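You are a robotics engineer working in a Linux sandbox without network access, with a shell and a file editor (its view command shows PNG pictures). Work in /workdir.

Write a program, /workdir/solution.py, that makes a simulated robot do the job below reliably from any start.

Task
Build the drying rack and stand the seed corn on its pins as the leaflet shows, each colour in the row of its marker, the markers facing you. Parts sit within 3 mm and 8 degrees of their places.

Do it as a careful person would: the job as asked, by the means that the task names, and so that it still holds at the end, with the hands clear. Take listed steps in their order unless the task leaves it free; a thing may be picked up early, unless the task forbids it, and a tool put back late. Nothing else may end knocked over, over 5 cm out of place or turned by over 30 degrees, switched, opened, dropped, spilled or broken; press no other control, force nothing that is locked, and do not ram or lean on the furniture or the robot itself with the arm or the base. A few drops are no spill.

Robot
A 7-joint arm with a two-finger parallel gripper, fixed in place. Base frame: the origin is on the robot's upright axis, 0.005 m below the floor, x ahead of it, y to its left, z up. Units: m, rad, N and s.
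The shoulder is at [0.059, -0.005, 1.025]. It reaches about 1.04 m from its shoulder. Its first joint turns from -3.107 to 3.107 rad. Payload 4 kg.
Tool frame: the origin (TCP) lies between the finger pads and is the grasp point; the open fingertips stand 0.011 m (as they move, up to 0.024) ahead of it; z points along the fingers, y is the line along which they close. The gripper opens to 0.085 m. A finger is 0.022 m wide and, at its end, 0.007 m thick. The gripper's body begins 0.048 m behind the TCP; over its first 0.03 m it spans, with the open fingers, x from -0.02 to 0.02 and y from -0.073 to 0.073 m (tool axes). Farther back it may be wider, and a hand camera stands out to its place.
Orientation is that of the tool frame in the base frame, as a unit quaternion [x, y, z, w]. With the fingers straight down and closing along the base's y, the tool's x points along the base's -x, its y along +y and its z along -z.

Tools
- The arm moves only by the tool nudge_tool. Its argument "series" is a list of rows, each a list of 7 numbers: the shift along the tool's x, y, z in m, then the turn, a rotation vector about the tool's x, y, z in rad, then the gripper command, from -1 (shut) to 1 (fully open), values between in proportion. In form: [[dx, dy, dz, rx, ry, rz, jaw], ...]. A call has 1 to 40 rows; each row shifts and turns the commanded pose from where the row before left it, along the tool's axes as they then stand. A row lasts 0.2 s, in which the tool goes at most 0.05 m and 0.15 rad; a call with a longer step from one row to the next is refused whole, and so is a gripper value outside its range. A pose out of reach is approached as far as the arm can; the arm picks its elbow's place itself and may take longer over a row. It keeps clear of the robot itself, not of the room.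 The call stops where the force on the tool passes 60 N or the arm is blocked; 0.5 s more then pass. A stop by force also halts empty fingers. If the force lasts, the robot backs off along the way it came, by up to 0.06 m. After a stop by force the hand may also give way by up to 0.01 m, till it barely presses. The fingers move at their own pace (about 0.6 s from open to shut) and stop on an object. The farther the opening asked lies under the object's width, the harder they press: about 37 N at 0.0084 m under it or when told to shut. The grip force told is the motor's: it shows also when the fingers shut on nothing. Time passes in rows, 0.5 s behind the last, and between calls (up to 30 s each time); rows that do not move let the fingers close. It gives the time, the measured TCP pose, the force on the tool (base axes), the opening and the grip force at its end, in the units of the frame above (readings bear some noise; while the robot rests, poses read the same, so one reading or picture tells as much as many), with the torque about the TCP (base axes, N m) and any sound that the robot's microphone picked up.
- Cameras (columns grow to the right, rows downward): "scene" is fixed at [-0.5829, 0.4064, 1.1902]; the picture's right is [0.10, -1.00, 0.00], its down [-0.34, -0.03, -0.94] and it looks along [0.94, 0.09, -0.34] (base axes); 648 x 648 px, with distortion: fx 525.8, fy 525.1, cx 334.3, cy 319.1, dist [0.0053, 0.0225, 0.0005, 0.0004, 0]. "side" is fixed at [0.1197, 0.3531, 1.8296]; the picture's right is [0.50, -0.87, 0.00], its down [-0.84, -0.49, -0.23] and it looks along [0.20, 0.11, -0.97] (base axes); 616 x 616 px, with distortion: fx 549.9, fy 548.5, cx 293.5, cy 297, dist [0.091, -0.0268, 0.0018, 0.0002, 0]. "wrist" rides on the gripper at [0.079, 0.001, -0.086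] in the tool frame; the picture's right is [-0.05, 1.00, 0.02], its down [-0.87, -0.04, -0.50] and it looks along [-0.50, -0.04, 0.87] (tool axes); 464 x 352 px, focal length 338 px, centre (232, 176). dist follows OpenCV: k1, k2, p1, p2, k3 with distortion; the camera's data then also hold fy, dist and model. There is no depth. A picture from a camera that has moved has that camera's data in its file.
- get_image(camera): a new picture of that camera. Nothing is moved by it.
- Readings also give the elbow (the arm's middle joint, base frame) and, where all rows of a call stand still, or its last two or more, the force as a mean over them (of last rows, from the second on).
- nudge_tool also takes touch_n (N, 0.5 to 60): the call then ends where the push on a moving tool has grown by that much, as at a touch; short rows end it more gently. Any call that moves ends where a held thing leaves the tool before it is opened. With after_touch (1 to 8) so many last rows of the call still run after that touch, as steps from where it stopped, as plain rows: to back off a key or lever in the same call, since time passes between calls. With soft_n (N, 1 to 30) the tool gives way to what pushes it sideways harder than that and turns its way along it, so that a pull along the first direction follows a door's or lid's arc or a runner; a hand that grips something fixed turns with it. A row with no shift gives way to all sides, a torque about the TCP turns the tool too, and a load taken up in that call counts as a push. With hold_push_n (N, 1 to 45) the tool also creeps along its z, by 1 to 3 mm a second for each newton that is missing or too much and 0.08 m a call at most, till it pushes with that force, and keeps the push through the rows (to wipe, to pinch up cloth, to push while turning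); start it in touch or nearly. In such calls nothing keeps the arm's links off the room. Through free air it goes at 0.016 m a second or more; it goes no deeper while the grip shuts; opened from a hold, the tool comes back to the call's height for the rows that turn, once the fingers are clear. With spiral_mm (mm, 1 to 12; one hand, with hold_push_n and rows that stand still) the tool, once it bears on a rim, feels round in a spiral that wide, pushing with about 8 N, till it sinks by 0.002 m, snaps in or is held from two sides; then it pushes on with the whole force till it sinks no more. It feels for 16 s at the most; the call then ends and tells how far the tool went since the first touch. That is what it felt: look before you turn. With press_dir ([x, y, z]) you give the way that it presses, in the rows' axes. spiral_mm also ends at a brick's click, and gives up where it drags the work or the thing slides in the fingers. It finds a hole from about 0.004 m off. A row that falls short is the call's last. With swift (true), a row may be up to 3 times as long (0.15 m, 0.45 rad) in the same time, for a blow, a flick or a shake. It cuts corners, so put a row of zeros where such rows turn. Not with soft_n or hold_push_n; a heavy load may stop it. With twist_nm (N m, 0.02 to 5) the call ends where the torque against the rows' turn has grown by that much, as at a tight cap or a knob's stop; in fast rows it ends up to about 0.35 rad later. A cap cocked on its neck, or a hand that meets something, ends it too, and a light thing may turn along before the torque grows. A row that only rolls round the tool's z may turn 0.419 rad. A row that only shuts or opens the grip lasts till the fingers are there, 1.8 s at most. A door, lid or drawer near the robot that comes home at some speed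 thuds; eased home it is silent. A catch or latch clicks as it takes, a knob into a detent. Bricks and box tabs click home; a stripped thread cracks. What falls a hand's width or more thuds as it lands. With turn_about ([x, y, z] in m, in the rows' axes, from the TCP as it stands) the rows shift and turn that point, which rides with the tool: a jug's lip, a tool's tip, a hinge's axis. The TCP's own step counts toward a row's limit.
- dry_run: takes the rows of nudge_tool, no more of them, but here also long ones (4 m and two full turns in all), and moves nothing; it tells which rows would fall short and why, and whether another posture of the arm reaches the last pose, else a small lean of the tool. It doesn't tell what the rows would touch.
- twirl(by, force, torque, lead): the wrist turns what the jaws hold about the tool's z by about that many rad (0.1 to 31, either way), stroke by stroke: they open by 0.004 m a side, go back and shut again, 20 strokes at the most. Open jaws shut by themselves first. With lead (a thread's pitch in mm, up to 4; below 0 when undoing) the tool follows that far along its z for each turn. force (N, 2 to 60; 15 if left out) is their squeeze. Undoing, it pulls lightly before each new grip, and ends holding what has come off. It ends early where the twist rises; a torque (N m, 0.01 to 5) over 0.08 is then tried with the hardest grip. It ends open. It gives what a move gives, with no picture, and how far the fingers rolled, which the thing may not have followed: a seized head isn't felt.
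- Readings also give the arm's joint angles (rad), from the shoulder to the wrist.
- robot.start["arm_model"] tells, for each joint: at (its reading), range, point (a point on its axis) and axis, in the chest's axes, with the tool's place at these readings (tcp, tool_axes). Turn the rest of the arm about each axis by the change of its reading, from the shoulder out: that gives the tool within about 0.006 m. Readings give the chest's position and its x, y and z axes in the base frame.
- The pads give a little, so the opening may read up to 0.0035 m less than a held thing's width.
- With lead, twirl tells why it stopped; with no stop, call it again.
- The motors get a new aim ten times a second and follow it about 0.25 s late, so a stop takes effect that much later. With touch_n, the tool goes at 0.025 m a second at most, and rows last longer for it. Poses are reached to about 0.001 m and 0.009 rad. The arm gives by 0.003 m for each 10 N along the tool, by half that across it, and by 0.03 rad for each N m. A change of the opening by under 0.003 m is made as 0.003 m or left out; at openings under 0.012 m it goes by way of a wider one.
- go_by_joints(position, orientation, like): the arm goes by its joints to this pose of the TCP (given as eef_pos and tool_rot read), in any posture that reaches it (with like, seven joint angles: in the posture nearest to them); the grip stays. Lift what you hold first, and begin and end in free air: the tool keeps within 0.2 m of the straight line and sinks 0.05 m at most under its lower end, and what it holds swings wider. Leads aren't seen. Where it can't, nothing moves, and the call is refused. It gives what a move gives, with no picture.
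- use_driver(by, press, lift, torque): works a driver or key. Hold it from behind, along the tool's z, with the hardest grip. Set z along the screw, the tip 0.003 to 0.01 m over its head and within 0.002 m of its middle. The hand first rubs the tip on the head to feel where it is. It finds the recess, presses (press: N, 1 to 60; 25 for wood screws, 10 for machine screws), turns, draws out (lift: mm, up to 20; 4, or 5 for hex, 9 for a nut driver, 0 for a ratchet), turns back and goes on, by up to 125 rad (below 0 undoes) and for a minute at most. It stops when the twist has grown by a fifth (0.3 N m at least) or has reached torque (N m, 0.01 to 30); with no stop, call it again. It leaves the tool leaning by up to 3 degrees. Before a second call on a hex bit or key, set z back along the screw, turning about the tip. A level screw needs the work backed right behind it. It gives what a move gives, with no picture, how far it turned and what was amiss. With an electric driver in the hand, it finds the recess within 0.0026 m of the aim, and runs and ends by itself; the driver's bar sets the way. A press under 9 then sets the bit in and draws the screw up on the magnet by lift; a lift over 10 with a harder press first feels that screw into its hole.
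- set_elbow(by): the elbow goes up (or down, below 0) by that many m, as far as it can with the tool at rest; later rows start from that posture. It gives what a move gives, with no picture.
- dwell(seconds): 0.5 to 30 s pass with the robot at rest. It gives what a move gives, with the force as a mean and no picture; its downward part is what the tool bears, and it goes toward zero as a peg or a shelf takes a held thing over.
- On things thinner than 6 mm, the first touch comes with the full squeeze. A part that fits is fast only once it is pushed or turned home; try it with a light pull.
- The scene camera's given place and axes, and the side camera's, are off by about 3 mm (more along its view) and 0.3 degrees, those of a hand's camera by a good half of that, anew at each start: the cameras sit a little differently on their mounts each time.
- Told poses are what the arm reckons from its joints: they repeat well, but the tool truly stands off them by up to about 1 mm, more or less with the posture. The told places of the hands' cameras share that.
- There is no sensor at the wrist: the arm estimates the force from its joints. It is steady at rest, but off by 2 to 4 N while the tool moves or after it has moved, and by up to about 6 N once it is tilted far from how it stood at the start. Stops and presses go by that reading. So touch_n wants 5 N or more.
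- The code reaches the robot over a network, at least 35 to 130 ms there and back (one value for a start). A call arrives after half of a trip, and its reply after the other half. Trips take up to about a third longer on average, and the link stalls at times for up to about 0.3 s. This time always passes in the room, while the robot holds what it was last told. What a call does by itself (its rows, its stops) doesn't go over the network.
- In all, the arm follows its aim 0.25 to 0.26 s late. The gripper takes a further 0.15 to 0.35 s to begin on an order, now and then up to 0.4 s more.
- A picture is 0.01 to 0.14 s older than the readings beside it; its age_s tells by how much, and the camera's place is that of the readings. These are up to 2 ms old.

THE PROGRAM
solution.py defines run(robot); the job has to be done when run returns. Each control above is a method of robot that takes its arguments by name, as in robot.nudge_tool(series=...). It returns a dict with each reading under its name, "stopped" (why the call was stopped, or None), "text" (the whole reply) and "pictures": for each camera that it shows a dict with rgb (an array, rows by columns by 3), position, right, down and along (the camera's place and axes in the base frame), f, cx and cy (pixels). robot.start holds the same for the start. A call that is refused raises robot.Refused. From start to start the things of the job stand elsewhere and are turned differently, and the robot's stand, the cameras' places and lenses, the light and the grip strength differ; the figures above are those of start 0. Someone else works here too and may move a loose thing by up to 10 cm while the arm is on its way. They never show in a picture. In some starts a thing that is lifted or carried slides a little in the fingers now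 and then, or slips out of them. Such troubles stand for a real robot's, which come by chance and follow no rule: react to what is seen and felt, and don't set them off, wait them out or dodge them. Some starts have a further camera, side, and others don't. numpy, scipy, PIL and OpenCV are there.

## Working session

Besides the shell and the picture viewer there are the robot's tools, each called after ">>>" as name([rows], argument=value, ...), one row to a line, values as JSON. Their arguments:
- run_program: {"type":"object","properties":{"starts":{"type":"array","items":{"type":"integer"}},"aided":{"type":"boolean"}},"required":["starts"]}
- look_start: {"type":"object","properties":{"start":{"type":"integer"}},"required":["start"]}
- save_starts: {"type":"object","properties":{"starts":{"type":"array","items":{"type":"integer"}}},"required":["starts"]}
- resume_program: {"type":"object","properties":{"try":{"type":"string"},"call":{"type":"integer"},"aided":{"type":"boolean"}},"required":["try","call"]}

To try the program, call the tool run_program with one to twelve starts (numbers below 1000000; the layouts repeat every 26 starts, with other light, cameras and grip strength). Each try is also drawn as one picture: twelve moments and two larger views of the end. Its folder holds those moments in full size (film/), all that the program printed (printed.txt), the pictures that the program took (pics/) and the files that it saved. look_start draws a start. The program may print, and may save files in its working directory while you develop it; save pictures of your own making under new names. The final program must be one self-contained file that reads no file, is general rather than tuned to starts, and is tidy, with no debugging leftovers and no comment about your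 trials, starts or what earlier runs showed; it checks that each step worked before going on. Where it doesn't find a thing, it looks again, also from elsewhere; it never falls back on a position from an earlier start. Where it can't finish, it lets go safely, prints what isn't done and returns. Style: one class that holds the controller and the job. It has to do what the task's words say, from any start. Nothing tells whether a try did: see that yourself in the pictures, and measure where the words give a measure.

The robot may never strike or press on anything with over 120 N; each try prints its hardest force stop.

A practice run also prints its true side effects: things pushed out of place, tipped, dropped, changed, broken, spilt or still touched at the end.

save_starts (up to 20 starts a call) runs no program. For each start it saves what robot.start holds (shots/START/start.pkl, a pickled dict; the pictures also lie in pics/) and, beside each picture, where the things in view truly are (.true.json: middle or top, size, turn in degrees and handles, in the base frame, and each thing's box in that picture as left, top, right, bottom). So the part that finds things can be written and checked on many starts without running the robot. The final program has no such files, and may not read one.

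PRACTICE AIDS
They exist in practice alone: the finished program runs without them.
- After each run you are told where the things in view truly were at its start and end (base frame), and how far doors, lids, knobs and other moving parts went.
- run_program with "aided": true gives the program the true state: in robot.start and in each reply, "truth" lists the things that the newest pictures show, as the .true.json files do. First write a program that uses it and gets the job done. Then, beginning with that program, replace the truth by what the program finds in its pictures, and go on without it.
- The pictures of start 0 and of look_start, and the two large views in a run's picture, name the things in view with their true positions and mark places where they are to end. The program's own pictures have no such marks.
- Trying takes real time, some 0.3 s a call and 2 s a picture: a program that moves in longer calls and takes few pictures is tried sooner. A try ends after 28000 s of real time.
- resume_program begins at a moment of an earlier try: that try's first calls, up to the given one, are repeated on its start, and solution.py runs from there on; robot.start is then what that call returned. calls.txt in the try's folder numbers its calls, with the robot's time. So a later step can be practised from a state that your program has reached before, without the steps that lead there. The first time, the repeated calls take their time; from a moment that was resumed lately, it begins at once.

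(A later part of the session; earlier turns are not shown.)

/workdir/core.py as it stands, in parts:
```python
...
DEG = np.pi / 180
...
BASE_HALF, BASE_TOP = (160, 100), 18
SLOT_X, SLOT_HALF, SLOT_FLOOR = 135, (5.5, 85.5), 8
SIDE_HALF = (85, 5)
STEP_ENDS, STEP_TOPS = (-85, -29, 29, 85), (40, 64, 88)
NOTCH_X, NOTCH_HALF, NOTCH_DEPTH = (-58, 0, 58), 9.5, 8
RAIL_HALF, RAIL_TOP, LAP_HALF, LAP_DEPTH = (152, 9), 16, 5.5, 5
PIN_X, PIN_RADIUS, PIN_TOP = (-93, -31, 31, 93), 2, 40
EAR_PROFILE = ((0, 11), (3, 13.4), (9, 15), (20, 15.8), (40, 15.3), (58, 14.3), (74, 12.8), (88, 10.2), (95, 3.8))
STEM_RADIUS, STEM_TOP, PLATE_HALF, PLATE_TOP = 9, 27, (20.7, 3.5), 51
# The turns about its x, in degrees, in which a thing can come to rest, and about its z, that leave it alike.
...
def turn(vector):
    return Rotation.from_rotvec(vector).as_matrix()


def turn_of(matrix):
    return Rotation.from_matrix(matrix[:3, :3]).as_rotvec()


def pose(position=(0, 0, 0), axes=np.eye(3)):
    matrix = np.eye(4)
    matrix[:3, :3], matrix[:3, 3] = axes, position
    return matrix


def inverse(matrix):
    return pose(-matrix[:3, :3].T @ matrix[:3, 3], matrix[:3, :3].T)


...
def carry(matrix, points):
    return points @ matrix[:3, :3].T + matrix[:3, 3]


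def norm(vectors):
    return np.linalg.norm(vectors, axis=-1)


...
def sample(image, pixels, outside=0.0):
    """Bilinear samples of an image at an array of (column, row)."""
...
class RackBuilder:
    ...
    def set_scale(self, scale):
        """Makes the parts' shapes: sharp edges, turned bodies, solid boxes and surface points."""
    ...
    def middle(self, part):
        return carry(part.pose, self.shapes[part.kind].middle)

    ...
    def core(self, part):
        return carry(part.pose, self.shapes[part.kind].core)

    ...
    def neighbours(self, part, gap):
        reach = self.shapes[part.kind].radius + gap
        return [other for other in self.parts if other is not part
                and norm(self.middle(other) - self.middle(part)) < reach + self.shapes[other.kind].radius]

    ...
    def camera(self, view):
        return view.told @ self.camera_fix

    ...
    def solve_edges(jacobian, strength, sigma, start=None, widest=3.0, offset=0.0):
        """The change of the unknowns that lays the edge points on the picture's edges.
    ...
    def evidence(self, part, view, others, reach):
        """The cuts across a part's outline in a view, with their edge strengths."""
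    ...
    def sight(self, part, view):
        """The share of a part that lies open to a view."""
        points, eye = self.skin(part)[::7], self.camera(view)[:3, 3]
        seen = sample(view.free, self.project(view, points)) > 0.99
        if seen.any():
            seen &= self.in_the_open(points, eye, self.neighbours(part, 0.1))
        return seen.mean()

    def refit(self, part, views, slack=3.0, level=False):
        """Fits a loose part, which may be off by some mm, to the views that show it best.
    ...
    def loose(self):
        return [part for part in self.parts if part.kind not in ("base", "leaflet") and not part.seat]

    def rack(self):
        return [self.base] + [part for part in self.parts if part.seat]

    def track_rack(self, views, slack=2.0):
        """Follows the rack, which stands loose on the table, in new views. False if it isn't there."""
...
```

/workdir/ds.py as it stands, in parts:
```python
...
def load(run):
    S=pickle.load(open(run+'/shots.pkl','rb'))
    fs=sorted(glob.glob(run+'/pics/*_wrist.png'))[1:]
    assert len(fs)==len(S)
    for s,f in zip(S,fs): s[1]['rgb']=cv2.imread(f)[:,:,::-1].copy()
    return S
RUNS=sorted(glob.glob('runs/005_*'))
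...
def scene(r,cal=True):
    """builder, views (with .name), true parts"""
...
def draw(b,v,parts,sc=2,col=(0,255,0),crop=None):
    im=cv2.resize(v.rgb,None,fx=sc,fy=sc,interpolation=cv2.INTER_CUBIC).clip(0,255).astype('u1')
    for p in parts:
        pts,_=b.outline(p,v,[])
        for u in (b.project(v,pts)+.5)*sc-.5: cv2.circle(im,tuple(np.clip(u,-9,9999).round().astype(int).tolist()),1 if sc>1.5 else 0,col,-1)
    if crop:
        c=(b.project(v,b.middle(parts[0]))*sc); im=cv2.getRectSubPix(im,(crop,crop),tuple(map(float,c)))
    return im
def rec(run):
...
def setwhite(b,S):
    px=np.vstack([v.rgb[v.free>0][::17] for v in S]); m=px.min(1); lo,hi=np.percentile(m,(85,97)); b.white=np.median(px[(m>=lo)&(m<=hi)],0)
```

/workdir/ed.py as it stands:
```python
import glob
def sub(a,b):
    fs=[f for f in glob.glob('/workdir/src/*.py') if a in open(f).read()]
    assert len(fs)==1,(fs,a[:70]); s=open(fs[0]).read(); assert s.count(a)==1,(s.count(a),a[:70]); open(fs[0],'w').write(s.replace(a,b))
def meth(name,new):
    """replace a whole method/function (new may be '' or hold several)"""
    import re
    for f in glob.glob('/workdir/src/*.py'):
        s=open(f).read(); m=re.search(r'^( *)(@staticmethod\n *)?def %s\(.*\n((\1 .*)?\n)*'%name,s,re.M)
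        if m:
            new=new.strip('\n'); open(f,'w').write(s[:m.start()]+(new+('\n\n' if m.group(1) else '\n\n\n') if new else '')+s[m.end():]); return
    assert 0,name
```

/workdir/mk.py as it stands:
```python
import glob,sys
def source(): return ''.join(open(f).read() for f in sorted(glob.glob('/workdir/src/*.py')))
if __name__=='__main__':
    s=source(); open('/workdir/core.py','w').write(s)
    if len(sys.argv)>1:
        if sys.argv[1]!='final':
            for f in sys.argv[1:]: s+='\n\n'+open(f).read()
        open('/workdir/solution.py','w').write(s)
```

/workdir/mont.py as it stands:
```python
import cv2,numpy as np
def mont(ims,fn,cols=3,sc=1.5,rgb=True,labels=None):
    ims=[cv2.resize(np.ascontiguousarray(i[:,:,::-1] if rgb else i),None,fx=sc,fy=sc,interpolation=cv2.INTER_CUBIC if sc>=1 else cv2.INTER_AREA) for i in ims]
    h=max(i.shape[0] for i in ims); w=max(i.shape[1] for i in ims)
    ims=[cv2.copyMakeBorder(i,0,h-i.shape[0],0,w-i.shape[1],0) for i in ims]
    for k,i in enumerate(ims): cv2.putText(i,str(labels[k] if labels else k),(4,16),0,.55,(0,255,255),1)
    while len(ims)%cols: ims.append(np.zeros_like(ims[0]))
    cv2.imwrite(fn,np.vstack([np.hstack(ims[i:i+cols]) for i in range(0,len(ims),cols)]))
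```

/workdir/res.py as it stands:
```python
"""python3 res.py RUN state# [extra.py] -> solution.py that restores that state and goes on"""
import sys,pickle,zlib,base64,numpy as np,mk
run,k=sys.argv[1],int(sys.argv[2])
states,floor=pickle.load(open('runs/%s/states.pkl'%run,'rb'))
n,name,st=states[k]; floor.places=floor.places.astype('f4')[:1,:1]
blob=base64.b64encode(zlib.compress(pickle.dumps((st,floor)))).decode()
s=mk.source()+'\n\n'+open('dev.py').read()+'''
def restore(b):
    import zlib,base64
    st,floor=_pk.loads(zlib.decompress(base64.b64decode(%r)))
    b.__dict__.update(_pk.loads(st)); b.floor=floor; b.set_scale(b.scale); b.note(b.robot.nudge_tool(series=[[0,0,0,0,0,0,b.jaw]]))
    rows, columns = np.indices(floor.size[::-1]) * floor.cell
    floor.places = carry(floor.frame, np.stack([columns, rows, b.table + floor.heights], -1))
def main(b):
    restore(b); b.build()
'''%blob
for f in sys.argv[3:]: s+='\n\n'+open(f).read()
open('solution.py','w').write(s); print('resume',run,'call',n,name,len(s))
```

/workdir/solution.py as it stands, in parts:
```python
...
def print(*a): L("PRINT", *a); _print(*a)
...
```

View /workdir/v/a.png

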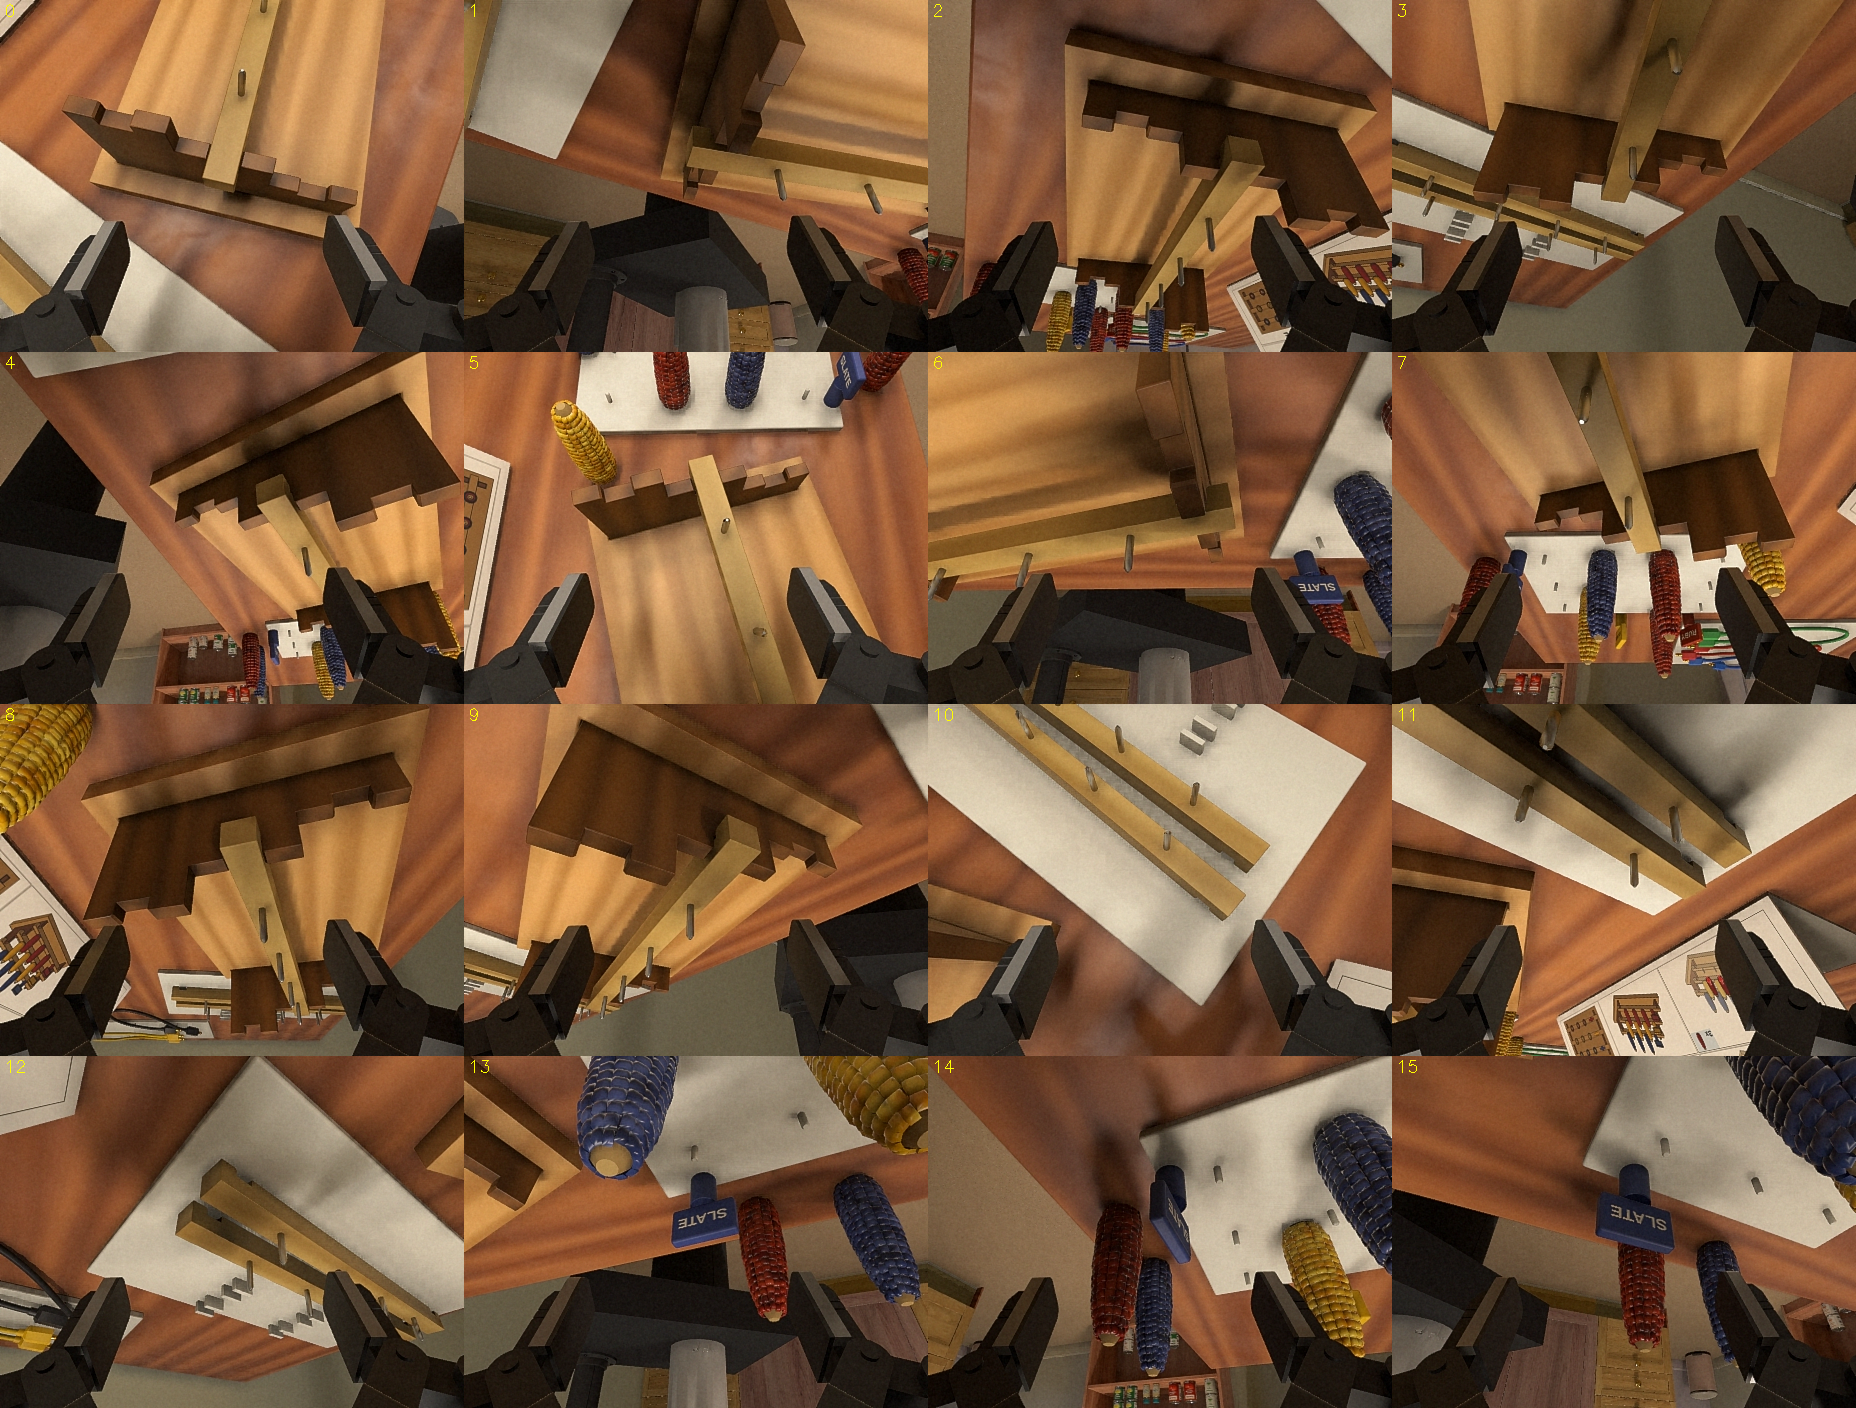

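```bash
cd /workdir && export OMP_NUM_THREADS=1
cat > t_geo.py <<'E'
from ds import *
import core,sys
b,V,S=rec('runs/009_start30')
b.__dict__.update(pickle.loads(pickle.load(open('runs/009_start30/states.pkl','rb'))[0][-1][2]))
b.set_scale(b.scale)
P0=dict(by=100,btop=18,slotx=135,sl=85,sth=5,e1=-29,e2=29,t1=40,t2=64,t3=88,nx=58,nh=9.5,nd=8,rl=152,rw=9,rtop=16,lap=5,laph=5.5,p1=31,p2=93,pr=2,ptop=40,stemr=9,stemt=27,px=20.7,py=3.5,plt=51,scale=b.scale*100)
def setp(p):
    g=core.__dict__
    g.update(BASE_HALF=(160,p['by']),BASE_TOP=p['btop'],SLOT_X=p['slotx'],SIDE_HALF=(p['sl'],p['sth']),STEP_ENDS=(-p['sl'],p['e1'],p['e2'],p['sl']),STEP_TOPS=(p['t1'],p['t2'],p['t3']),NOTCH_X=(-p['nx'],0,p['nx']),NOTCH_HALF=p['nh'],NOTCH_DEPTH=p['nd'],RAIL_HALF=(p['rl'],p['rw']),RAIL_TOP=p['rtop'],LAP_DEPTH=p['lap'],LAP_HALF=p['laph'],PIN_X=(-p['p2'],-p['p1'],p['p1'],p['p2']),PIN_RADIUS=p['pr'],PIN_TOP=p['ptop'],STEM_RADIUS=p['stemr'],STEM_TOP=p['stemt'],PLATE_HALF=(p['px'],p['py']),PLATE_TOP=p['plt'])
    b.set_scale(p['scale']/100)
    out={}
    for k,s in b.shapes.items():
        out[k]=np.concatenate([s.edges]+[np.stack([q[:-1],q[1:]],2).reshape(-1,2,3) for q in s.bodies])
    return out
rails=[p for p in b.loose() if p.kind=='rail']; mk=min([p for p in b.loose() if p.kind=='marker'],key=lambda p:norm(p.pose[:2,3]))
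parts=b.rack()+rails+[mk]
views=[V[i] for i in range(1,25)]
print(b.track_rack(views[:14],2),[round(b.refit(p,views,2),2) for p in parts[1:]])
p=dict(P0); names=list(p)
sig_c=np.array([1e-3 if n in('t3',) else 2 for n in names])
tot=np.zeros((len(views),6))
for it,(reach,wid) in enumerate(((8,3),(6,2),(5,1.5),(4,1),(4,1),(4,1))):
    D=[]
    for n in names: D.append(setp(dict(p,**{n:p[n]+.01})))
    N=setp(p)
    n0=len(names); n1=n0+6*len(parts); n2=n1+6*len(views)
    sigma=np.concatenate([sig_c,np.tile([.003]*3+[.02]*3,len(parts)),np.tile([.0001]*3+[.0002]*3,len(views)),[.001]*3+[.003]*3])
    sigma[n0+3:n0+5]=1e-4
    J=[];St=[]
    for vi,v in enumerate(views):
        cam=b.camera(v)
        for pi,q in enumerate(parts):
            if b.sight(q,v)<.1 or norm(b.middle(q)-cam[:3,3])>.36: continue
            c=b.evidence(q,v,b.neighbours(q,.1),reach)
            if not c: continue
            own=carry(inverse(q.pose),c.points); E=N[q.kind]; d=E[:,1]-E[:,0]
            t=np.clip(((own[:,None]-E[:,0])*d).sum(-1)/np.maximum((d*d).sum(-1),1e-12),0,1)
            k=norm(own[:,None]-E[:,0]-t[...,None]*d).argmin(1); t=t[np.arange(len(k)),k][:,None]
            B=np.zeros((len(own),len(sigma)))
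            for ni in range(n0):
                dE=(D[ni][q.kind]-E)/.01
                B[:,ni]=(((dE[k,0]*(1-t)+dE[k,1]*t)@q.pose[:3,:3].T)*c.gain).sum(1)
            B[:,n0+6*pi:n0+6*pi+6]=np.hstack([c.gain,np.cross(c.points-q.pose[:3,3],c.gain)])
            B[:,n1+6*vi:n1+6*vi+6]=B[:,n2:]=np.hstack([-c.gain@cam[:3,:3],-np.cross(c.points-cam[:3,3],c.gain)@cam[:3,:3]])
            J.append(B);St.append(c.strength)
    ch,w=b.solve_edges(np.vstack(J),np.vstack(St),sigma,widest=wid)
    for n,c in zip(names,ch): p[n]+=c
    for pi,q in enumerate(parts):
        c=ch[n0+6*pi:][:6]; q.pose=pose(q.pose[:3,3]+c[:3],turn(c[3:])@q.pose[:3,:3])
    for vi,v in enumerate(views):
        c=ch[n1+6*vi:][:6]; v.told=v.told@pose(c[:3],turn(c[3:])); tot[vi]+=c
    b.camera_fix=b.camera_fix@pose(ch[n2:n2+3],turn(ch[n2+3:]))
    print(it,'%.3f'%w.mean(),ch[n2:]*1e3)
setp(p)
print({n:round(v,2) for n,v in p.items()})
print('view shifts',(tot*1e3).std(0))
for q in parts: o=inverse(b.base.pose)@q.pose; print(q.kind,o[:3,3]/b.mm,turn_of(o)/DEG)
mont([draw(b,V[i],parts,2) for i in (4,12,10,17,8,23)],'v/a.png',2,1)
E
python3 t_geo.py
```

```text
True [np.float64(0.83), np.float64(0.84), np.float64(0.79), np.float64(0.75), np.float64(0.75), np.float64(0.71)]
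0 0.872 [ 0.12  0.46 -0.23  0.79  0.18 -1.87]
1 0.881 [ 0.02  0.04  0.03  0.27 -0.13 -0.1 ]
2 0.882 [ 0.02  0.01 -0.    0.07 -0.14  0.09]
3 0.882 [-0.01  0.01 -0.    0.02 -0.01  0.04]
4 0.881 [ 0.   -0.01  0.01 -0.04 -0.02 -0.04]
5 0.882 [-0.01 -0.   -0.03 -0.01  0.05  0.05]
{'by': np.float64(100.01), 'btop': np.float64(17.11), 'slotx': np.float64(135.31), 'sl': np.float64(84.63), 'sth': np.float64(4.86), 'e1': np.float64(-28.82), 'e2': np.float64(29.16), 't1': np.float64(39.77), 't2': np.float64(63.89), 't3': np.float64(88.0), 'nx': np.float64(57.9), 'nh': np.float64(9.61), 'nd': np.float64(7.95), 'rl': np.float64(152.17), 'rw': np.float64(8.87), 'rtop': np.float64(17.38), 'lap': np.float64(6.08), 'laph': np.float64(5.91), 'p1': np.float64(32.23), 'p2': np.float64(96.28), 'pr': np.float64(2.07), 'ptop': np.float64(40.15), 'stemr': np.float64(8.49), 'stemt': np.float64(25.44), 'px': np.float64(20.34), 'py': np.float64(3.45), 'plt': np.float64(49.95), 'scale': np.float64(95.43)}
view shifts [0.35 0.18 0.19 0.29 0.35 0.26]
base [0. 0. 0.] [0. 0. 0.]
side [-135.41   -0.27    7.47] [-0.25  0.17 89.99]
side [134.94  -0.23   7.54] [-0.08  0.23 90.03]
rail [-0.71 -0.28 58.18] [-0.08 -0.   -0.06]
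rail [-264.4    66.25    7.84] [-0.07  0.11 65.15]
rail [-298.48   73.41    7.72] [ 0.33  0.29 66.04]
marker [ 214.98 -159.18    8.55] [  0.23  -0.01 166.56]
```

View /workdir/v/a.png

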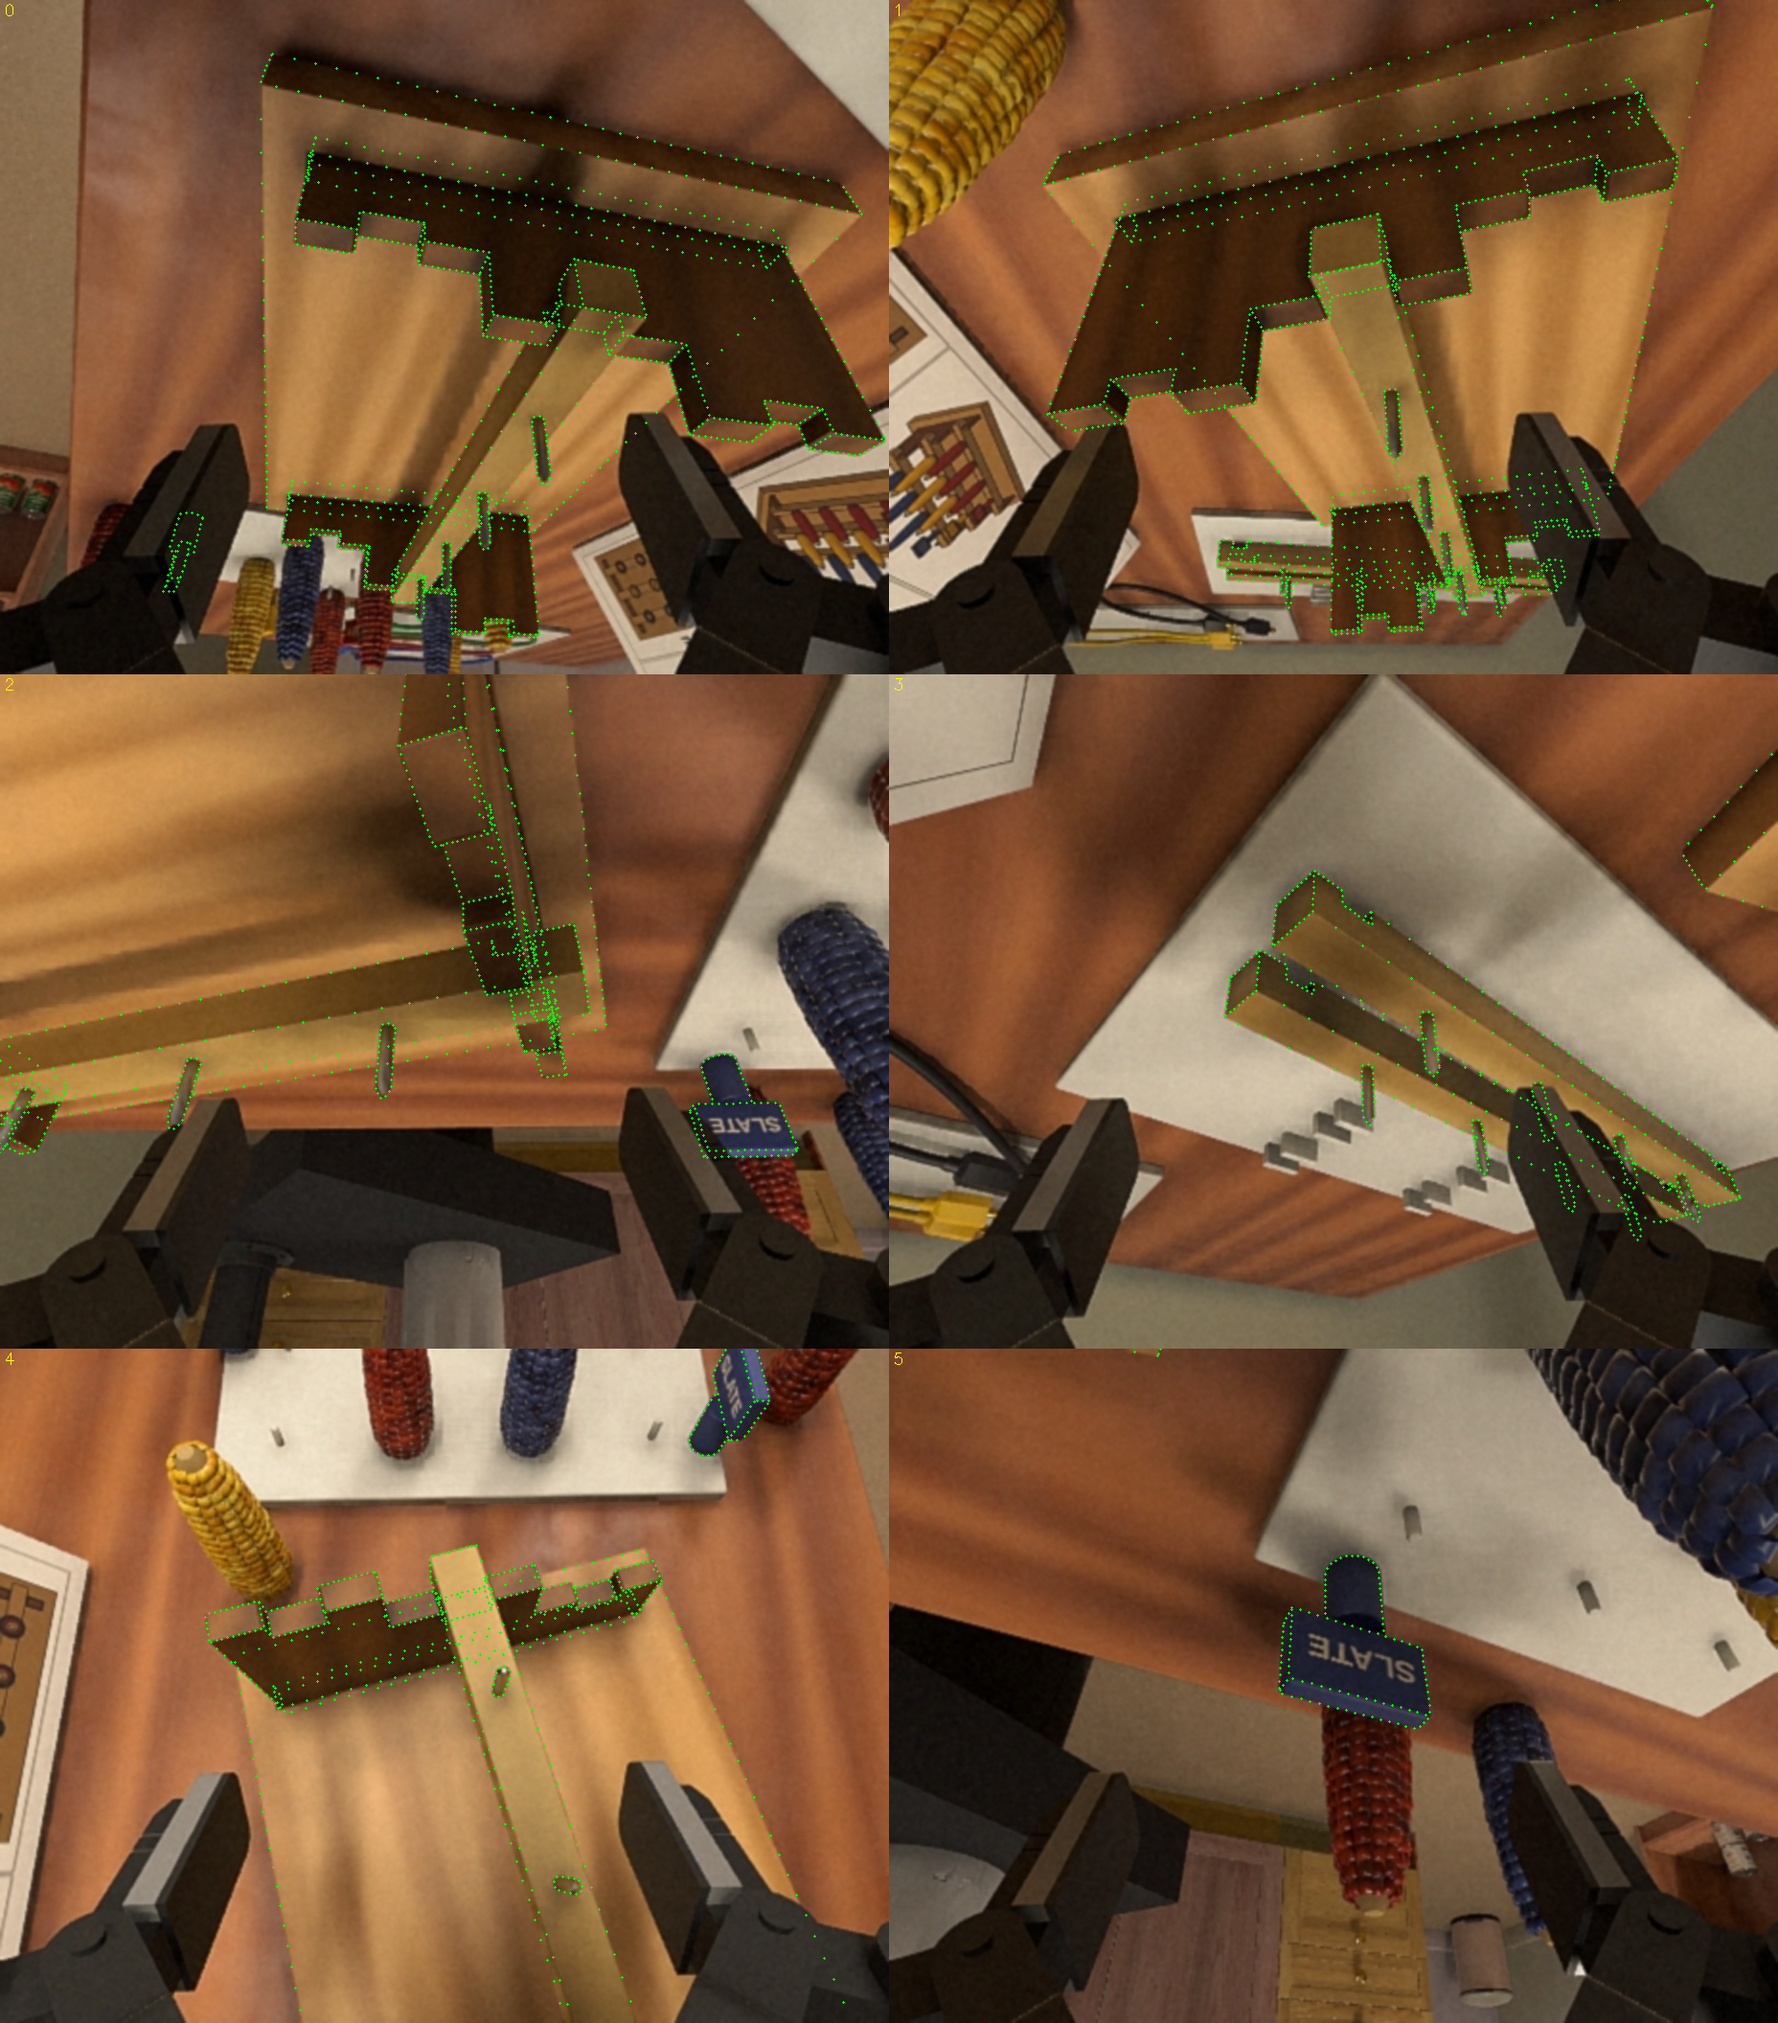

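```bash
cd /workdir && export OMP_NUM_THREADS=1 && python3 - <<'E'
s=open('t_geo.py').read()
s=s.replace("p=dict(P0); names","""G=float(sys.argv[1])
def es(view,cut,straight=True):
    st=np.array([sample(view.rgb, cut.cuts + k * cut.tangent[:, None]) + 12 for k in (-1.5, 0, 1.5)])
    m=st.mean((0,2),keepdims=True); st=(st/m)**G*np.sqrt(m)/(2*G)
    across = norm(np.gradient(st.mean(0), 0.5, axis=1)) ** 2
    along = norm(st[2] - st[0]) ** 2 / 3 * straight
    return across / (across + along + 0.4 ** 2) * cut.valid
b.edge_strength=es
p=dict(P0); names""").replace("print(it,'%.3f'%w.mean(),ch[n2:]*1e3)","pass").replace("print({n:round(v,2) for n,v in p.items()})","print(G,'%.3f'%w.mean(),' '.join('%s=%.2f'%x for x in p.items()))").replace("for q in parts: o=","for q in parts[1:4]: o=").replace("rtop=16,lap=5","rtop=18,lap=6").replace("p1=31,p2=93","p1=32,p2=96")
open('t_geo.py','w').write(s)
E
for g in 0.5 1 2; do python3 t_geo.py $g | tail -5; done
```

```text
0.5 0.882 by=100.02 btop=17.12 slotx=135.31 sl=84.63 sth=4.86 e1=-28.82 e2=29.17 t1=39.76 t2=63.89 t3=88.00 nx=57.90 nh=9.62 nd=7.95 rl=152.17 rw=8.88 rtop=17.38 lap=6.09 laph=5.89 p1=32.21 p2=96.28 pr=2.07 ptop=40.11 stemr=8.48 stemt=25.44 px=20.35 py=3.45 plt=49.95 scale=95.43
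view shifts [0.35 0.18 0.19 0.29 0.35 0.26]
side [-135.42   -0.28    7.49] [-0.24  0.17 89.98]
side [134.94  -0.22   7.56] [-0.08  0.23 90.03]
rail [-0.7  -0.27 58.18] [-0.08 -0.   -0.06]
1.0 0.881 by=100.07 btop=17.22 slotx=135.38 sl=84.72 sth=4.86 e1=-28.85 e2=29.18 t1=39.80 t2=63.90 t3=88.00 nx=57.93 nh=9.59 nd=7.97 rl=152.21 rw=8.85 rtop=17.46 lap=6.09 laph=5.94 p1=32.23 p2=96.30 pr=2.09 ptop=40.17 stemr=8.52 stemt=25.42 px=20.33 py=3.42 plt=50.05 scale=95.39
view shifts [0.35 0.18 0.19 0.27 0.36 0.26]
side [-135.46   -0.22    7.73] [-0.22  0.15 89.99]
side [134.96  -0.19   7.77] [-0.05  0.22 90.04]
rail [-0.71 -0.22 58.33] [-0.02  0.   -0.06]
2.0 0.876 by=100.15 btop=17.31 slotx=135.43 sl=84.82 sth=4.85 e1=-28.91 e2=29.14 t1=39.82 t2=63.91 t3=88.00 nx=57.95 nh=9.51 nd=7.96 rl=152.27 rw=8.81 rtop=17.58 lap=6.14 laph=5.96 p1=32.24 p2=96.31 pr=2.12 ptop=40.31 stemr=8.63 stemt=25.20 px=20.38 py=3.23 plt=50.25 scale=95.34
view shifts [0.32 0.18 0.17 0.25 0.36 0.24]
side [-135.59   -0.21    8.04] [-0.18  0.18 90.02]
side [135.01  -0.19   8.09] [-0.03  0.24 90.04]
rail [-0.72 -0.18 58.54] [ 0.07  0.02 -0.06]
```

```bash
cd /workdir && export OMP_NUM_THREADS=1 && python3 - <<'E'
from ed import *
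sub("(152, 9), 16, 5.5, 5","(152, 9), 18, 5.5, 6")
sub("(-93, -31, 31, 93)","(-96, -32, 32, 96)")
sub("9, 27, (20.7, 3.5), 51","8.7, 26, (20.5, 3.5), 50.5")
E
python3 mk.py; cat > t.py <<'E'
from ds import *
import core
for r in RUNS:
    b,V,P=scene(r); b.parts=P; S=[v for v in V if v.name in('survey','cal')]; setwhite(b,S)
    R=[p for p in P if p.kind=='rail' and p.tilt<2]
    out=[]
    for p in R:
        b.refit(p,S,2); out.append(((b.middle(p)-p.centre)[2]*1e3).round(1))
    sc=[]
    for p2 in range(90,103):
        core.PIN_X=(-p2,-p2/3,p2/3,p2); b.set_scale(b.scale); b.shapes['rail'].edges=b.shapes['rail'].edges[:0]; del b.shapes['rail'].bodies[1:3]
        C=[b.evidence(p,v,[],3) for p in R for v in S]
        sc.append(np.concatenate([c.strength[:,6] for c in C if c]).mean())
    print(r[-2:],'%.3f'%b.scale,90+np.argmax(sc),np.array(out))
E
python3 t.py
```

```text
26 0.959 96 [ 0.7  0.7 -0. ]
27 0.974 96 [-0.6 -0.1  0.2]
28 0.935 96 [0.6 0.6 0.3]
29 0.977 97 [0.8 0.6 0.2]
30 0.957 96 [0.7 1.3 1.2]
31 0.930 96 [-0.7 -0.7 -1.2]
32 0.929 96 [0.7 0.7 1. ]
33 0.988 96 [0.4 0.4 0.2]
34 1.000 96 [-0.5 -0.4 -0.3]
35 0.983 96 [-0.3 -0.1 -0.1]
36 0.944 97 [ 0.3 -3.5  0. ]
38 0.958 96 [0.9 0.4]
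```

```bash
cd /workdir; grep -n "=== FILL\|PRINT\|left the tool\|held w\|pick s" runs/008_start29/log.txt | cut -c1-150 | sed 's/the commanded pose.*//' | head -90
```

```text
16:63 127s === FILL 0 side try 1 s#9
17:68 134s pick s#10 side [185.8 698.6 746.7 | yaw -145.25 tilt 0.39] cost 1.5 gap 4/36 lean 0/0 strain 0.3/0.0 [41.  0. 71.]
18:72 143s   f#8 pick side v30 0.83 d [-1.1  0.2 -0.2] [-0.1 -0.   0.1] TRUE[ 0.4  0.3 -1.6] t0
19:77 152s   held w 9.7 19.8
27:91 176s === FILL 1 side try 1 s#11
28:96 184s pick s#12 side [161.4 732.9 746.8 | yaw -145.18 tilt 0.26] cost 1.0 gap 40/19 lean 10/10 strain 0.6/0.0 [ 7.  0. 54.]
29:100 192s   f#16 pick side v36 0.86 d [-0.7  0.1  0.2] [ 0.1 -0.1  0.1] TRUE[ 0.2 -0.  -1.1] t0
30:105 202s   held w 9.7 19.8
37:119 226s === FILL 2 rail try 1 s#13
38:124 233s pick s#14 rail [258.6 593.3 750.6 | yaw 34.92 tilt 0.97] cost 0.9 gap 4/20 lean 1/0 strain 0.0/0.0 [ 0.  0. 26.]
40:133 248s   held w 17.6 20.0
48:146 271s === FILL 2 rail try 2 s#15
51:151 276s pick s#16 rail [371.7 408.2 775.3 | yaw -53.33 tilt 0.18] cost 0.0 gap 21/20 lean 0/0 strain 0.0/0.0 [ 0.  0. 26.]
53:160 293s   held w 17.6 19.9
65:178 322s === FILL 2 rail try 3 s#17
66:183 326s pick s#18 rail [371.3 408.2 775.5 | yaw -53.10 tilt 0.40] cost 0.0 gap 21/20 lean 0/0 strain 0.0/0.0 [ 0.  0. 26.]
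68:192 343s    >> nudge_tool {} stopped in row 3: the held thing left the tool; 
69:192 343s PRINT Trying again: the rail slipped out of the fingers.
71:197 353s === FILL 2 rail try 4 s#19
76:209 365s pick s#21 rail [379.3 398.4 772.8 | yaw 126.89 tilt 0.43] cost 0.0 gap 18/20 lean 0/0 strain 0.0/0.0 [ 0.  0. 26.]
78:218 387s   held w 17.6 20.0
103:249 437s PRINT Trying again: the rail did not go home.
108:263 462s === FILL 2 rail try 5 s#22
110:268 467s pick s#23 rail [377.2 401.6 779.7 | yaw 126.96 tilt 0.22] cost 0.0 gap 25/20 lean 0/0 strain 0.0/0.0 [ 0.  0. 26.]
112:277 484s   held w 17.6 19.5
137:308 535s PRINT Trying again: the rail did not go home.
142:322 560s === FILL 2 rail try 6 s#24
145:327 565s pick s#25 rail [375.6 402.9 778.8 | yaw 126.79 tilt 0.97] cost 0.0 gap 24/20 lean 1/0 strain 0.0/0.0 [ 0.  0. 26.]
147:336 581s   held w 17.6 20.0
172:367 632s PRINT Trying again: the rail did not go home.
177:381 656s === FILL 2 rail try 7 s#26
180:386 661s pick s#27 rail [376.7 401.9 778.5 | yaw 126.81 tilt 0.46] cost 0.0 gap 24/20 lean 0/0 strain 0.0/0.0 [ 0.  0. 26.]
182:395 677s   held w 17.6 20.2
207:426 728s PRINT Trying again: the rail did not go home.
212:440 753s === FILL 3 rail try 1 s#28
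215:445 758s pick s#29 rail [374.7 403.8 779.2 | yaw 126.76 tilt 1.25] cost 0.0 gap 23/40 lean 1/0 strain 0.0/0.0 [ 0.  0. 26.]
217:454 774s   held w 17.6 19.9
243:485 823s PRINT Trying again: the rail did not go home.
249:499 848s === FILL 3 rail try 2 s#30
251:504 854s pick s#31 rail [374.3 404.6 779.9 | yaw 126.81 tilt 1.58] cost 0.0 gap 25/40 lean 2/0 strain 0.0/0.0 [ 0.  0. 26.]
253:513 870s   held w 17.6 20.1
279:544 923s PRINT Trying again: the rail did not go home.
284:558 948s === FILL 3 rail try 3 s#32
286:563 953s pick s#33 rail [374.5 404.0 782.3 | yaw 126.96 tilt 0.53] cost 0.0 gap 27/40 lean 1/0 strain 0.0/0.0 [ 0.  0. 26.]
288:572 969s   held w 17.6 19.7
319:603 1018s PRINT Trying again: the rail did not go home.
325:617 1043s === FILL 3 rail try 4 s#34
328:622 1048s pick s#35 rail [375.4 404.3 782.1 | yaw 126.73 tilt 0.56] cost 0.0 gap 27/40 lean 1/0 strain 0.0/0.0 [ 0.  0. 26.]
330:631 1064s   held w 17.6 20.1
360:662 1115s PRINT Trying again: the rail did not go home.
365:676 1140s === FILL 3 rail try 5 s#36
367:681 1147s pick s#37 rail [376.7 402.5 777.9 | yaw 126.89 tilt 0.70] cost 0.0 gap 23/40 lean 1/0 strain 0.0/0.0 [ 0.  0. 26.]
369:690 1163s   held w 17.6 19.5
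397:721 1216s PRINT Trying again: the rail did not go home.
402:735 1243s === FILL 3 rail try 6 s#38
404:740 1249s pick s#39 rail [375.9 404.2 780.0 | yaw 126.85 tilt 1.05] cost 0.0 gap 25/40 lean 1/0 strain 0.0/0.0 [ 0.  0. 26.]
406:749 1265s   held w 17.6 19.8
424:772 1306s === FILL 3 rail try 7 s#40
428:777 1311s pick s#41 rail [416.7 445.7 793.3 | yaw -53.10 tilt 1.89] cost 0.0 gap 38/40 lean 2/0 strain 0.0/0.0 [ 0.  0. 26.]
430:786 1328s   held w 17.6 19.0
438:799 1348s === FILL 4 rail try 1 s#42
442:804 1353s pick s#43 rail [417.4 445.6 789.9 | yaw -53.63 tilt 1.12] cost 0.0 gap 35/40 lean 1/0 strain 0.0/0.0 [ 0.  0. 26.]
444:813 1370s   held w 17.6 19.0
452:826 1391s === FILL 4 rail try 2 s#44
455:831 1395s pick s#45 rail [465.1 476.2 804.0 | yaw -53.31 tilt 3.92] cost 0.0 gap 40/40 lean 4/0 strain 0.0/0.0 [ 0.  0. 26.]
457:836 1405s PRINT Trying again: the rail is no longer where it was.
459:841 1414s === FILL 4 rail try 3 s#46
462:846 1419s pick s#47 rail [463.7 477.9 803.8 | yaw -53.41 tilt 4.76] cost 0.0 gap 40/40 lean 5/0 strain 0.0/0.0 [ 0.  0. 26.]
464:851 1428s PRINT Trying again: the rail is no longer where it was.
466:856 1440s === FILL 4 rail try 4 s#48
469:861 1445s pick s#49 rail [462.3 479.1 803.1 | yaw -53.43 tilt 5.20] cost 0.0 gap 40/40 lean 5/0 strain 0.0/0.0 [ 0.  0. 26.]
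471:866 1455s PRINT Trying again: the rail is no longer where it was.
473:871 1465s === FILL 4 rail try 5 s#50
476:876 1470s pick s#51 rail [459.7 483.0 799.0 | yaw -53.43 tilt 5.88] cost 0.0 gap 40/40 lean 6/0 strain 0.0/0.0 [ 0.  0. 26.]
478:881 1480s PRINT Trying again: the rail is no longer where it was.
480:886 1489s === FILL 4 rail try 6 s#52
483:891 1494s pick s#53 rail [458.6 484.8 797.5 | yaw -53.43 tilt 7.21] cost 0.1 gap 40/40 lean 7/0 strain 0.0/0.0 [ 0.  0. 26.]
485:900 1512s   held w 17.6 19.5
493:913 1533s === FILL 4 rail try 7 s#54
496:918 1538s pick s#55 rail [462.8 476.7 804.2 | yaw -52.92 tilt 4.17] cost 0.0 gap 40/40 lean 4/0 strain 0.0/0.0 [ 0.  0. 26.]
498:927 1554s PRINT Trying again: the fingers did not get hold of the rail.
505:936 1567s === FILL 0 side try 2 s#56
514:977 1635s pick s#60 side [496.5 338.0 747.9 | yaw 36.91 tilt 6.61] cost 0.3 gap 33/38 lean 7/0 strain 0.0/0.0 [41.  0. 71.]
515:981 1656s   f#329 pick side v241 0.74 d [ 0.1 -0.  -0.1] [-0.1 -0.   0.1] TRUE[-1.1  0.9 -0.5] t7
517:984 1660s PRINT Trying again: the fingers did not get hold of the side.
519:989 1667s === FILL 0 side try 3 s#61
524:1028 1722s pick s#64 side [497.7 337.3 746.7 | yaw 36.64 tilt 6.00] cost 0.4 gap 25/31 lean 11/10 strain 0.0/0.0 [38.  0. 71.]
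525:1032 1743s   f#342 pick side v263 0.59 d [-2.6  2.7  0. ] [-0.1 -0.1  0.9] TRUE[-1.1  0.2 -1.6] t3
527:1035 1747s PRINT Trying again: the fingers did not get hold of the side.
529:1040 1754s === FILL 0 side try 4 s#65
```

```bash
cd /workdir && export OMP_NUM_THREADS=1 && sed -n '65,86p' runs/008_start29/log.txt | cut -c1-150; cat > show.py <<'E'
"""python3 show.py RUN v1 v2 ... [--sc 1] : montage of wrist views"""
from ds import *
import sys
b,V,S=rec('runs/'+sys.argv[1]); I=[int(a) for a in sys.argv[2:]]
mont([V[i].raw for i in I],'v/a.png',3,1,labels=I)
E
cat > t.py <<'E'
from ds import *
b,V,S=rec('runs/008_start29')
I=[i for i in range(V.count) if 183<=V[i].n<=222][:12] if 0 else range(57,70)
for i in I: print(i,V[i].n,[(t['name'][-4:],t['centre'],t['tilt']) for t in V[i].truth if ('side' in t['name'] or 'base' in t['name'] or ('rail' in t['name'] and t['centre'][0]>.3))])
E
python3 t.py; python3 show.py 008_start29 58 59 60 61 62 63
```

```text
178 322s === FILL 2 rail try 3 s#17
183 326s pick s#18 rail [371.3 408.2 775.5 | yaw -53.10 tilt 0.40] cost 0.0 gap 21/20 lean 0/0 strain 0.0/0.0 [ 0.  0. 26.]
187 335s   f#45 pick rail v55 0.85 d [ 0.3 -1.  -0.2] [ 0. -0.  0.] TRUE[ 1.4 -1.3  1.8] t0
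192 343s    >> nudge_tool {} stopped in row 3: the held thing left the tool; the commanded pose is now the measured one
192 343s PRINT Trying again: the rail slipped out of the fingers.
197 353s   f#46 track_rack base v57 0.83 d [ 0.1 -0.1  0.2] [-0. -0.  0.] TRUE[-1.2  0.2  0. ] t0
197 353s === FILL 2 rail try 4 s#19
202 358s   f#48 inspect yellow ear v58 0.56 d [ 2.   0.3 -1.5] [-0.1  1.8 -0. ] TRUE[-3.1  2.   1.1] t0
202 358s   f#50 inspect rail v58 0.48 d [ -0.2   1.5 -13.8] [-2.4  3.2  0.1] 
202 358s   f#51 inspect rail v58 0.87 d [ 2.3 -2.7  5.9] [ 1.  -1.3 -1. ] TRUE[-2.1 -3.9  8.2] t0
209 365s hunt s#20 rail wood 1 v58-62 ['0.67'] 
209 365s pick s#21 rail [379.3 398.4 772.8 | yaw 126.89 tilt 0.43] cost 0.0 gap 18/20 lean 0/0 strain 0.0/0.0 [ 0.  0. 26.]
213 379s   f#54 pick rail v63 0.68 d [-0.7  1.8 -0.1] [-0. -0. -0.] TRUE[-9.6  0.4 -0.8] t0
218 387s   held w 17.6 20.0
220 393s   f#55 see_hold rail v64 0.53 d [-1.5  2.2  0.7] [-1.6 -0.6 -0. ] TRUE[-11.8  -0.8   0.8] t0
220 393s   f#56 track_rack base v64 0.93 d [-0.1 -0.  -0.3] [-0.  0. -0.] TRUE[ 0.2 -1.3 -0.2] t0
223 399s    >> nudge_tool {'touch_n': 8} stopped in row 9: the force on the tool changed by as much as was asked; the commanded pose now lies on the r
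223 399s   lower short 5.3 xy [0. 0.] F [-0.3, -2.2, 0.7] JAM
225 401s   f#57 see_hold rail v65 0.56 d [-0.6  1.3  0.7] [-0.4  0.6  0. ] TRUE[-13.   -0.4   0.3] t1
225 401s   f#58 track_rack base v65 0.93 d [-0.  -0.  -0.1] [-0.  0.  0.] TRUE[ 0.1 -1.3 -0.3] t0
228 407s    >> nudge_tool {'touch_n': 8} stopped in row 10: the force on the tool changed by as much as was asked; the commanded pose now lies on the 
228 407s   lower short 6.3 xy [0.6 0.3] F [-0.2, -0.5, 0.0] JAM
57 197 [('base', [0.418, 0.443, 0.749], 0), ('side', [0.338, 0.548, 0.791], 0), ('side', [0.497, 0.337, 0.791], 0), ('rail', [0.373, 0.408, 0.793], 0)]
58 200 [('base', [0.418, 0.443, 0.749], 0), ('side', [0.338, 0.548, 0.791], 0), ('side', [0.497, 0.337, 0.791], 0), ('rail', [0.373, 0.408, 0.793], 0)]
59 202 [('base', [0.418, 0.443, 0.749], 0), ('side', [0.338, 0.548, 0.791], 0), ('side', [0.497, 0.337, 0.791], 0), ('rail', [0.373, 0.408, 0.793], 0)]
60 205 [('base', [0.418, 0.443, 0.749], 0), ('side', [0.338, 0.548, 0.791], 0), ('side', [0.497, 0.337, 0.791], 0), ('rail', [0.373, 0.408, 0.793], 0)]
61 207 [('base', [0.418, 0.443, 0.749], 0), ('side', [0.338, 0.548, 0.791], 0), ('side', [0.497, 0.337, 0.791], 0), ('rail', [0.373, 0.408, 0.793], 0)]
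62 209 [('base', [0.418, 0.443, 0.749], 0), ('side', [0.338, 0.548, 0.791], 0), ('side', [0.497, 0.337, 0.791], 0), ('rail', [0.373, 0.408, 0.793], 0)]
63 213 [('base', [0.418, 0.443, 0.749], 0), ('side', [0.338, 0.548, 0.791], 0), ('side', [0.497, 0.337, 0.791], 0), ('rail', [0.373, 0.408, 0.793], 0)]
64 220 [('base', [0.418, 0.443, 0.749], 0), ('side', [0.339, 0.548, 0.791], 0), ('side', [0.497, 0.338, 0.791], 0), ('rail', [0.378, 0.402, 0.876], 0)]
65 225 [('base', [0.418, 0.443, 0.749], 0), ('side', [0.338, 0.548, 0.791], 0), ('side', [0.497, 0.337, 0.791], 0), ('rail', [0.38, 0.399, 0.877], 1)]
66 230 [('base', [0.418, 0.443, 0.749], 0), ('side', [0.338, 0.548, 0.791], 0), ('side', [0.497, 0.337, 0.791], 0), ('rail', [0.38, 0.397, 0.875], 1)]
67 235 [('base', [0.418, 0.443, 0.749], 0), ('side', [0.339, 0.549, 0.791], 0), ('side', [0.497, 0.337, 0.791], 0), ('rail', [0.382, 0.397, 0.875], 1)]
68 240 [('base', [0.418, 0.443, 0.749], 0), ('side', [0.338, 0.548, 0.791], 0), ('side', [0.497, 0.337, 0.791], 0), ('rail', [0.378, 0.399, 0.872], 2)]
69 245 [('base', [0.418, 0.443, 0.749], 0), ('side', [0.338, 0.548, 0.791], 0), ('side', [0.497, 0.337, 0.791], 0), ('rail', [0.381, 0.4, 0.874], 3)]
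```

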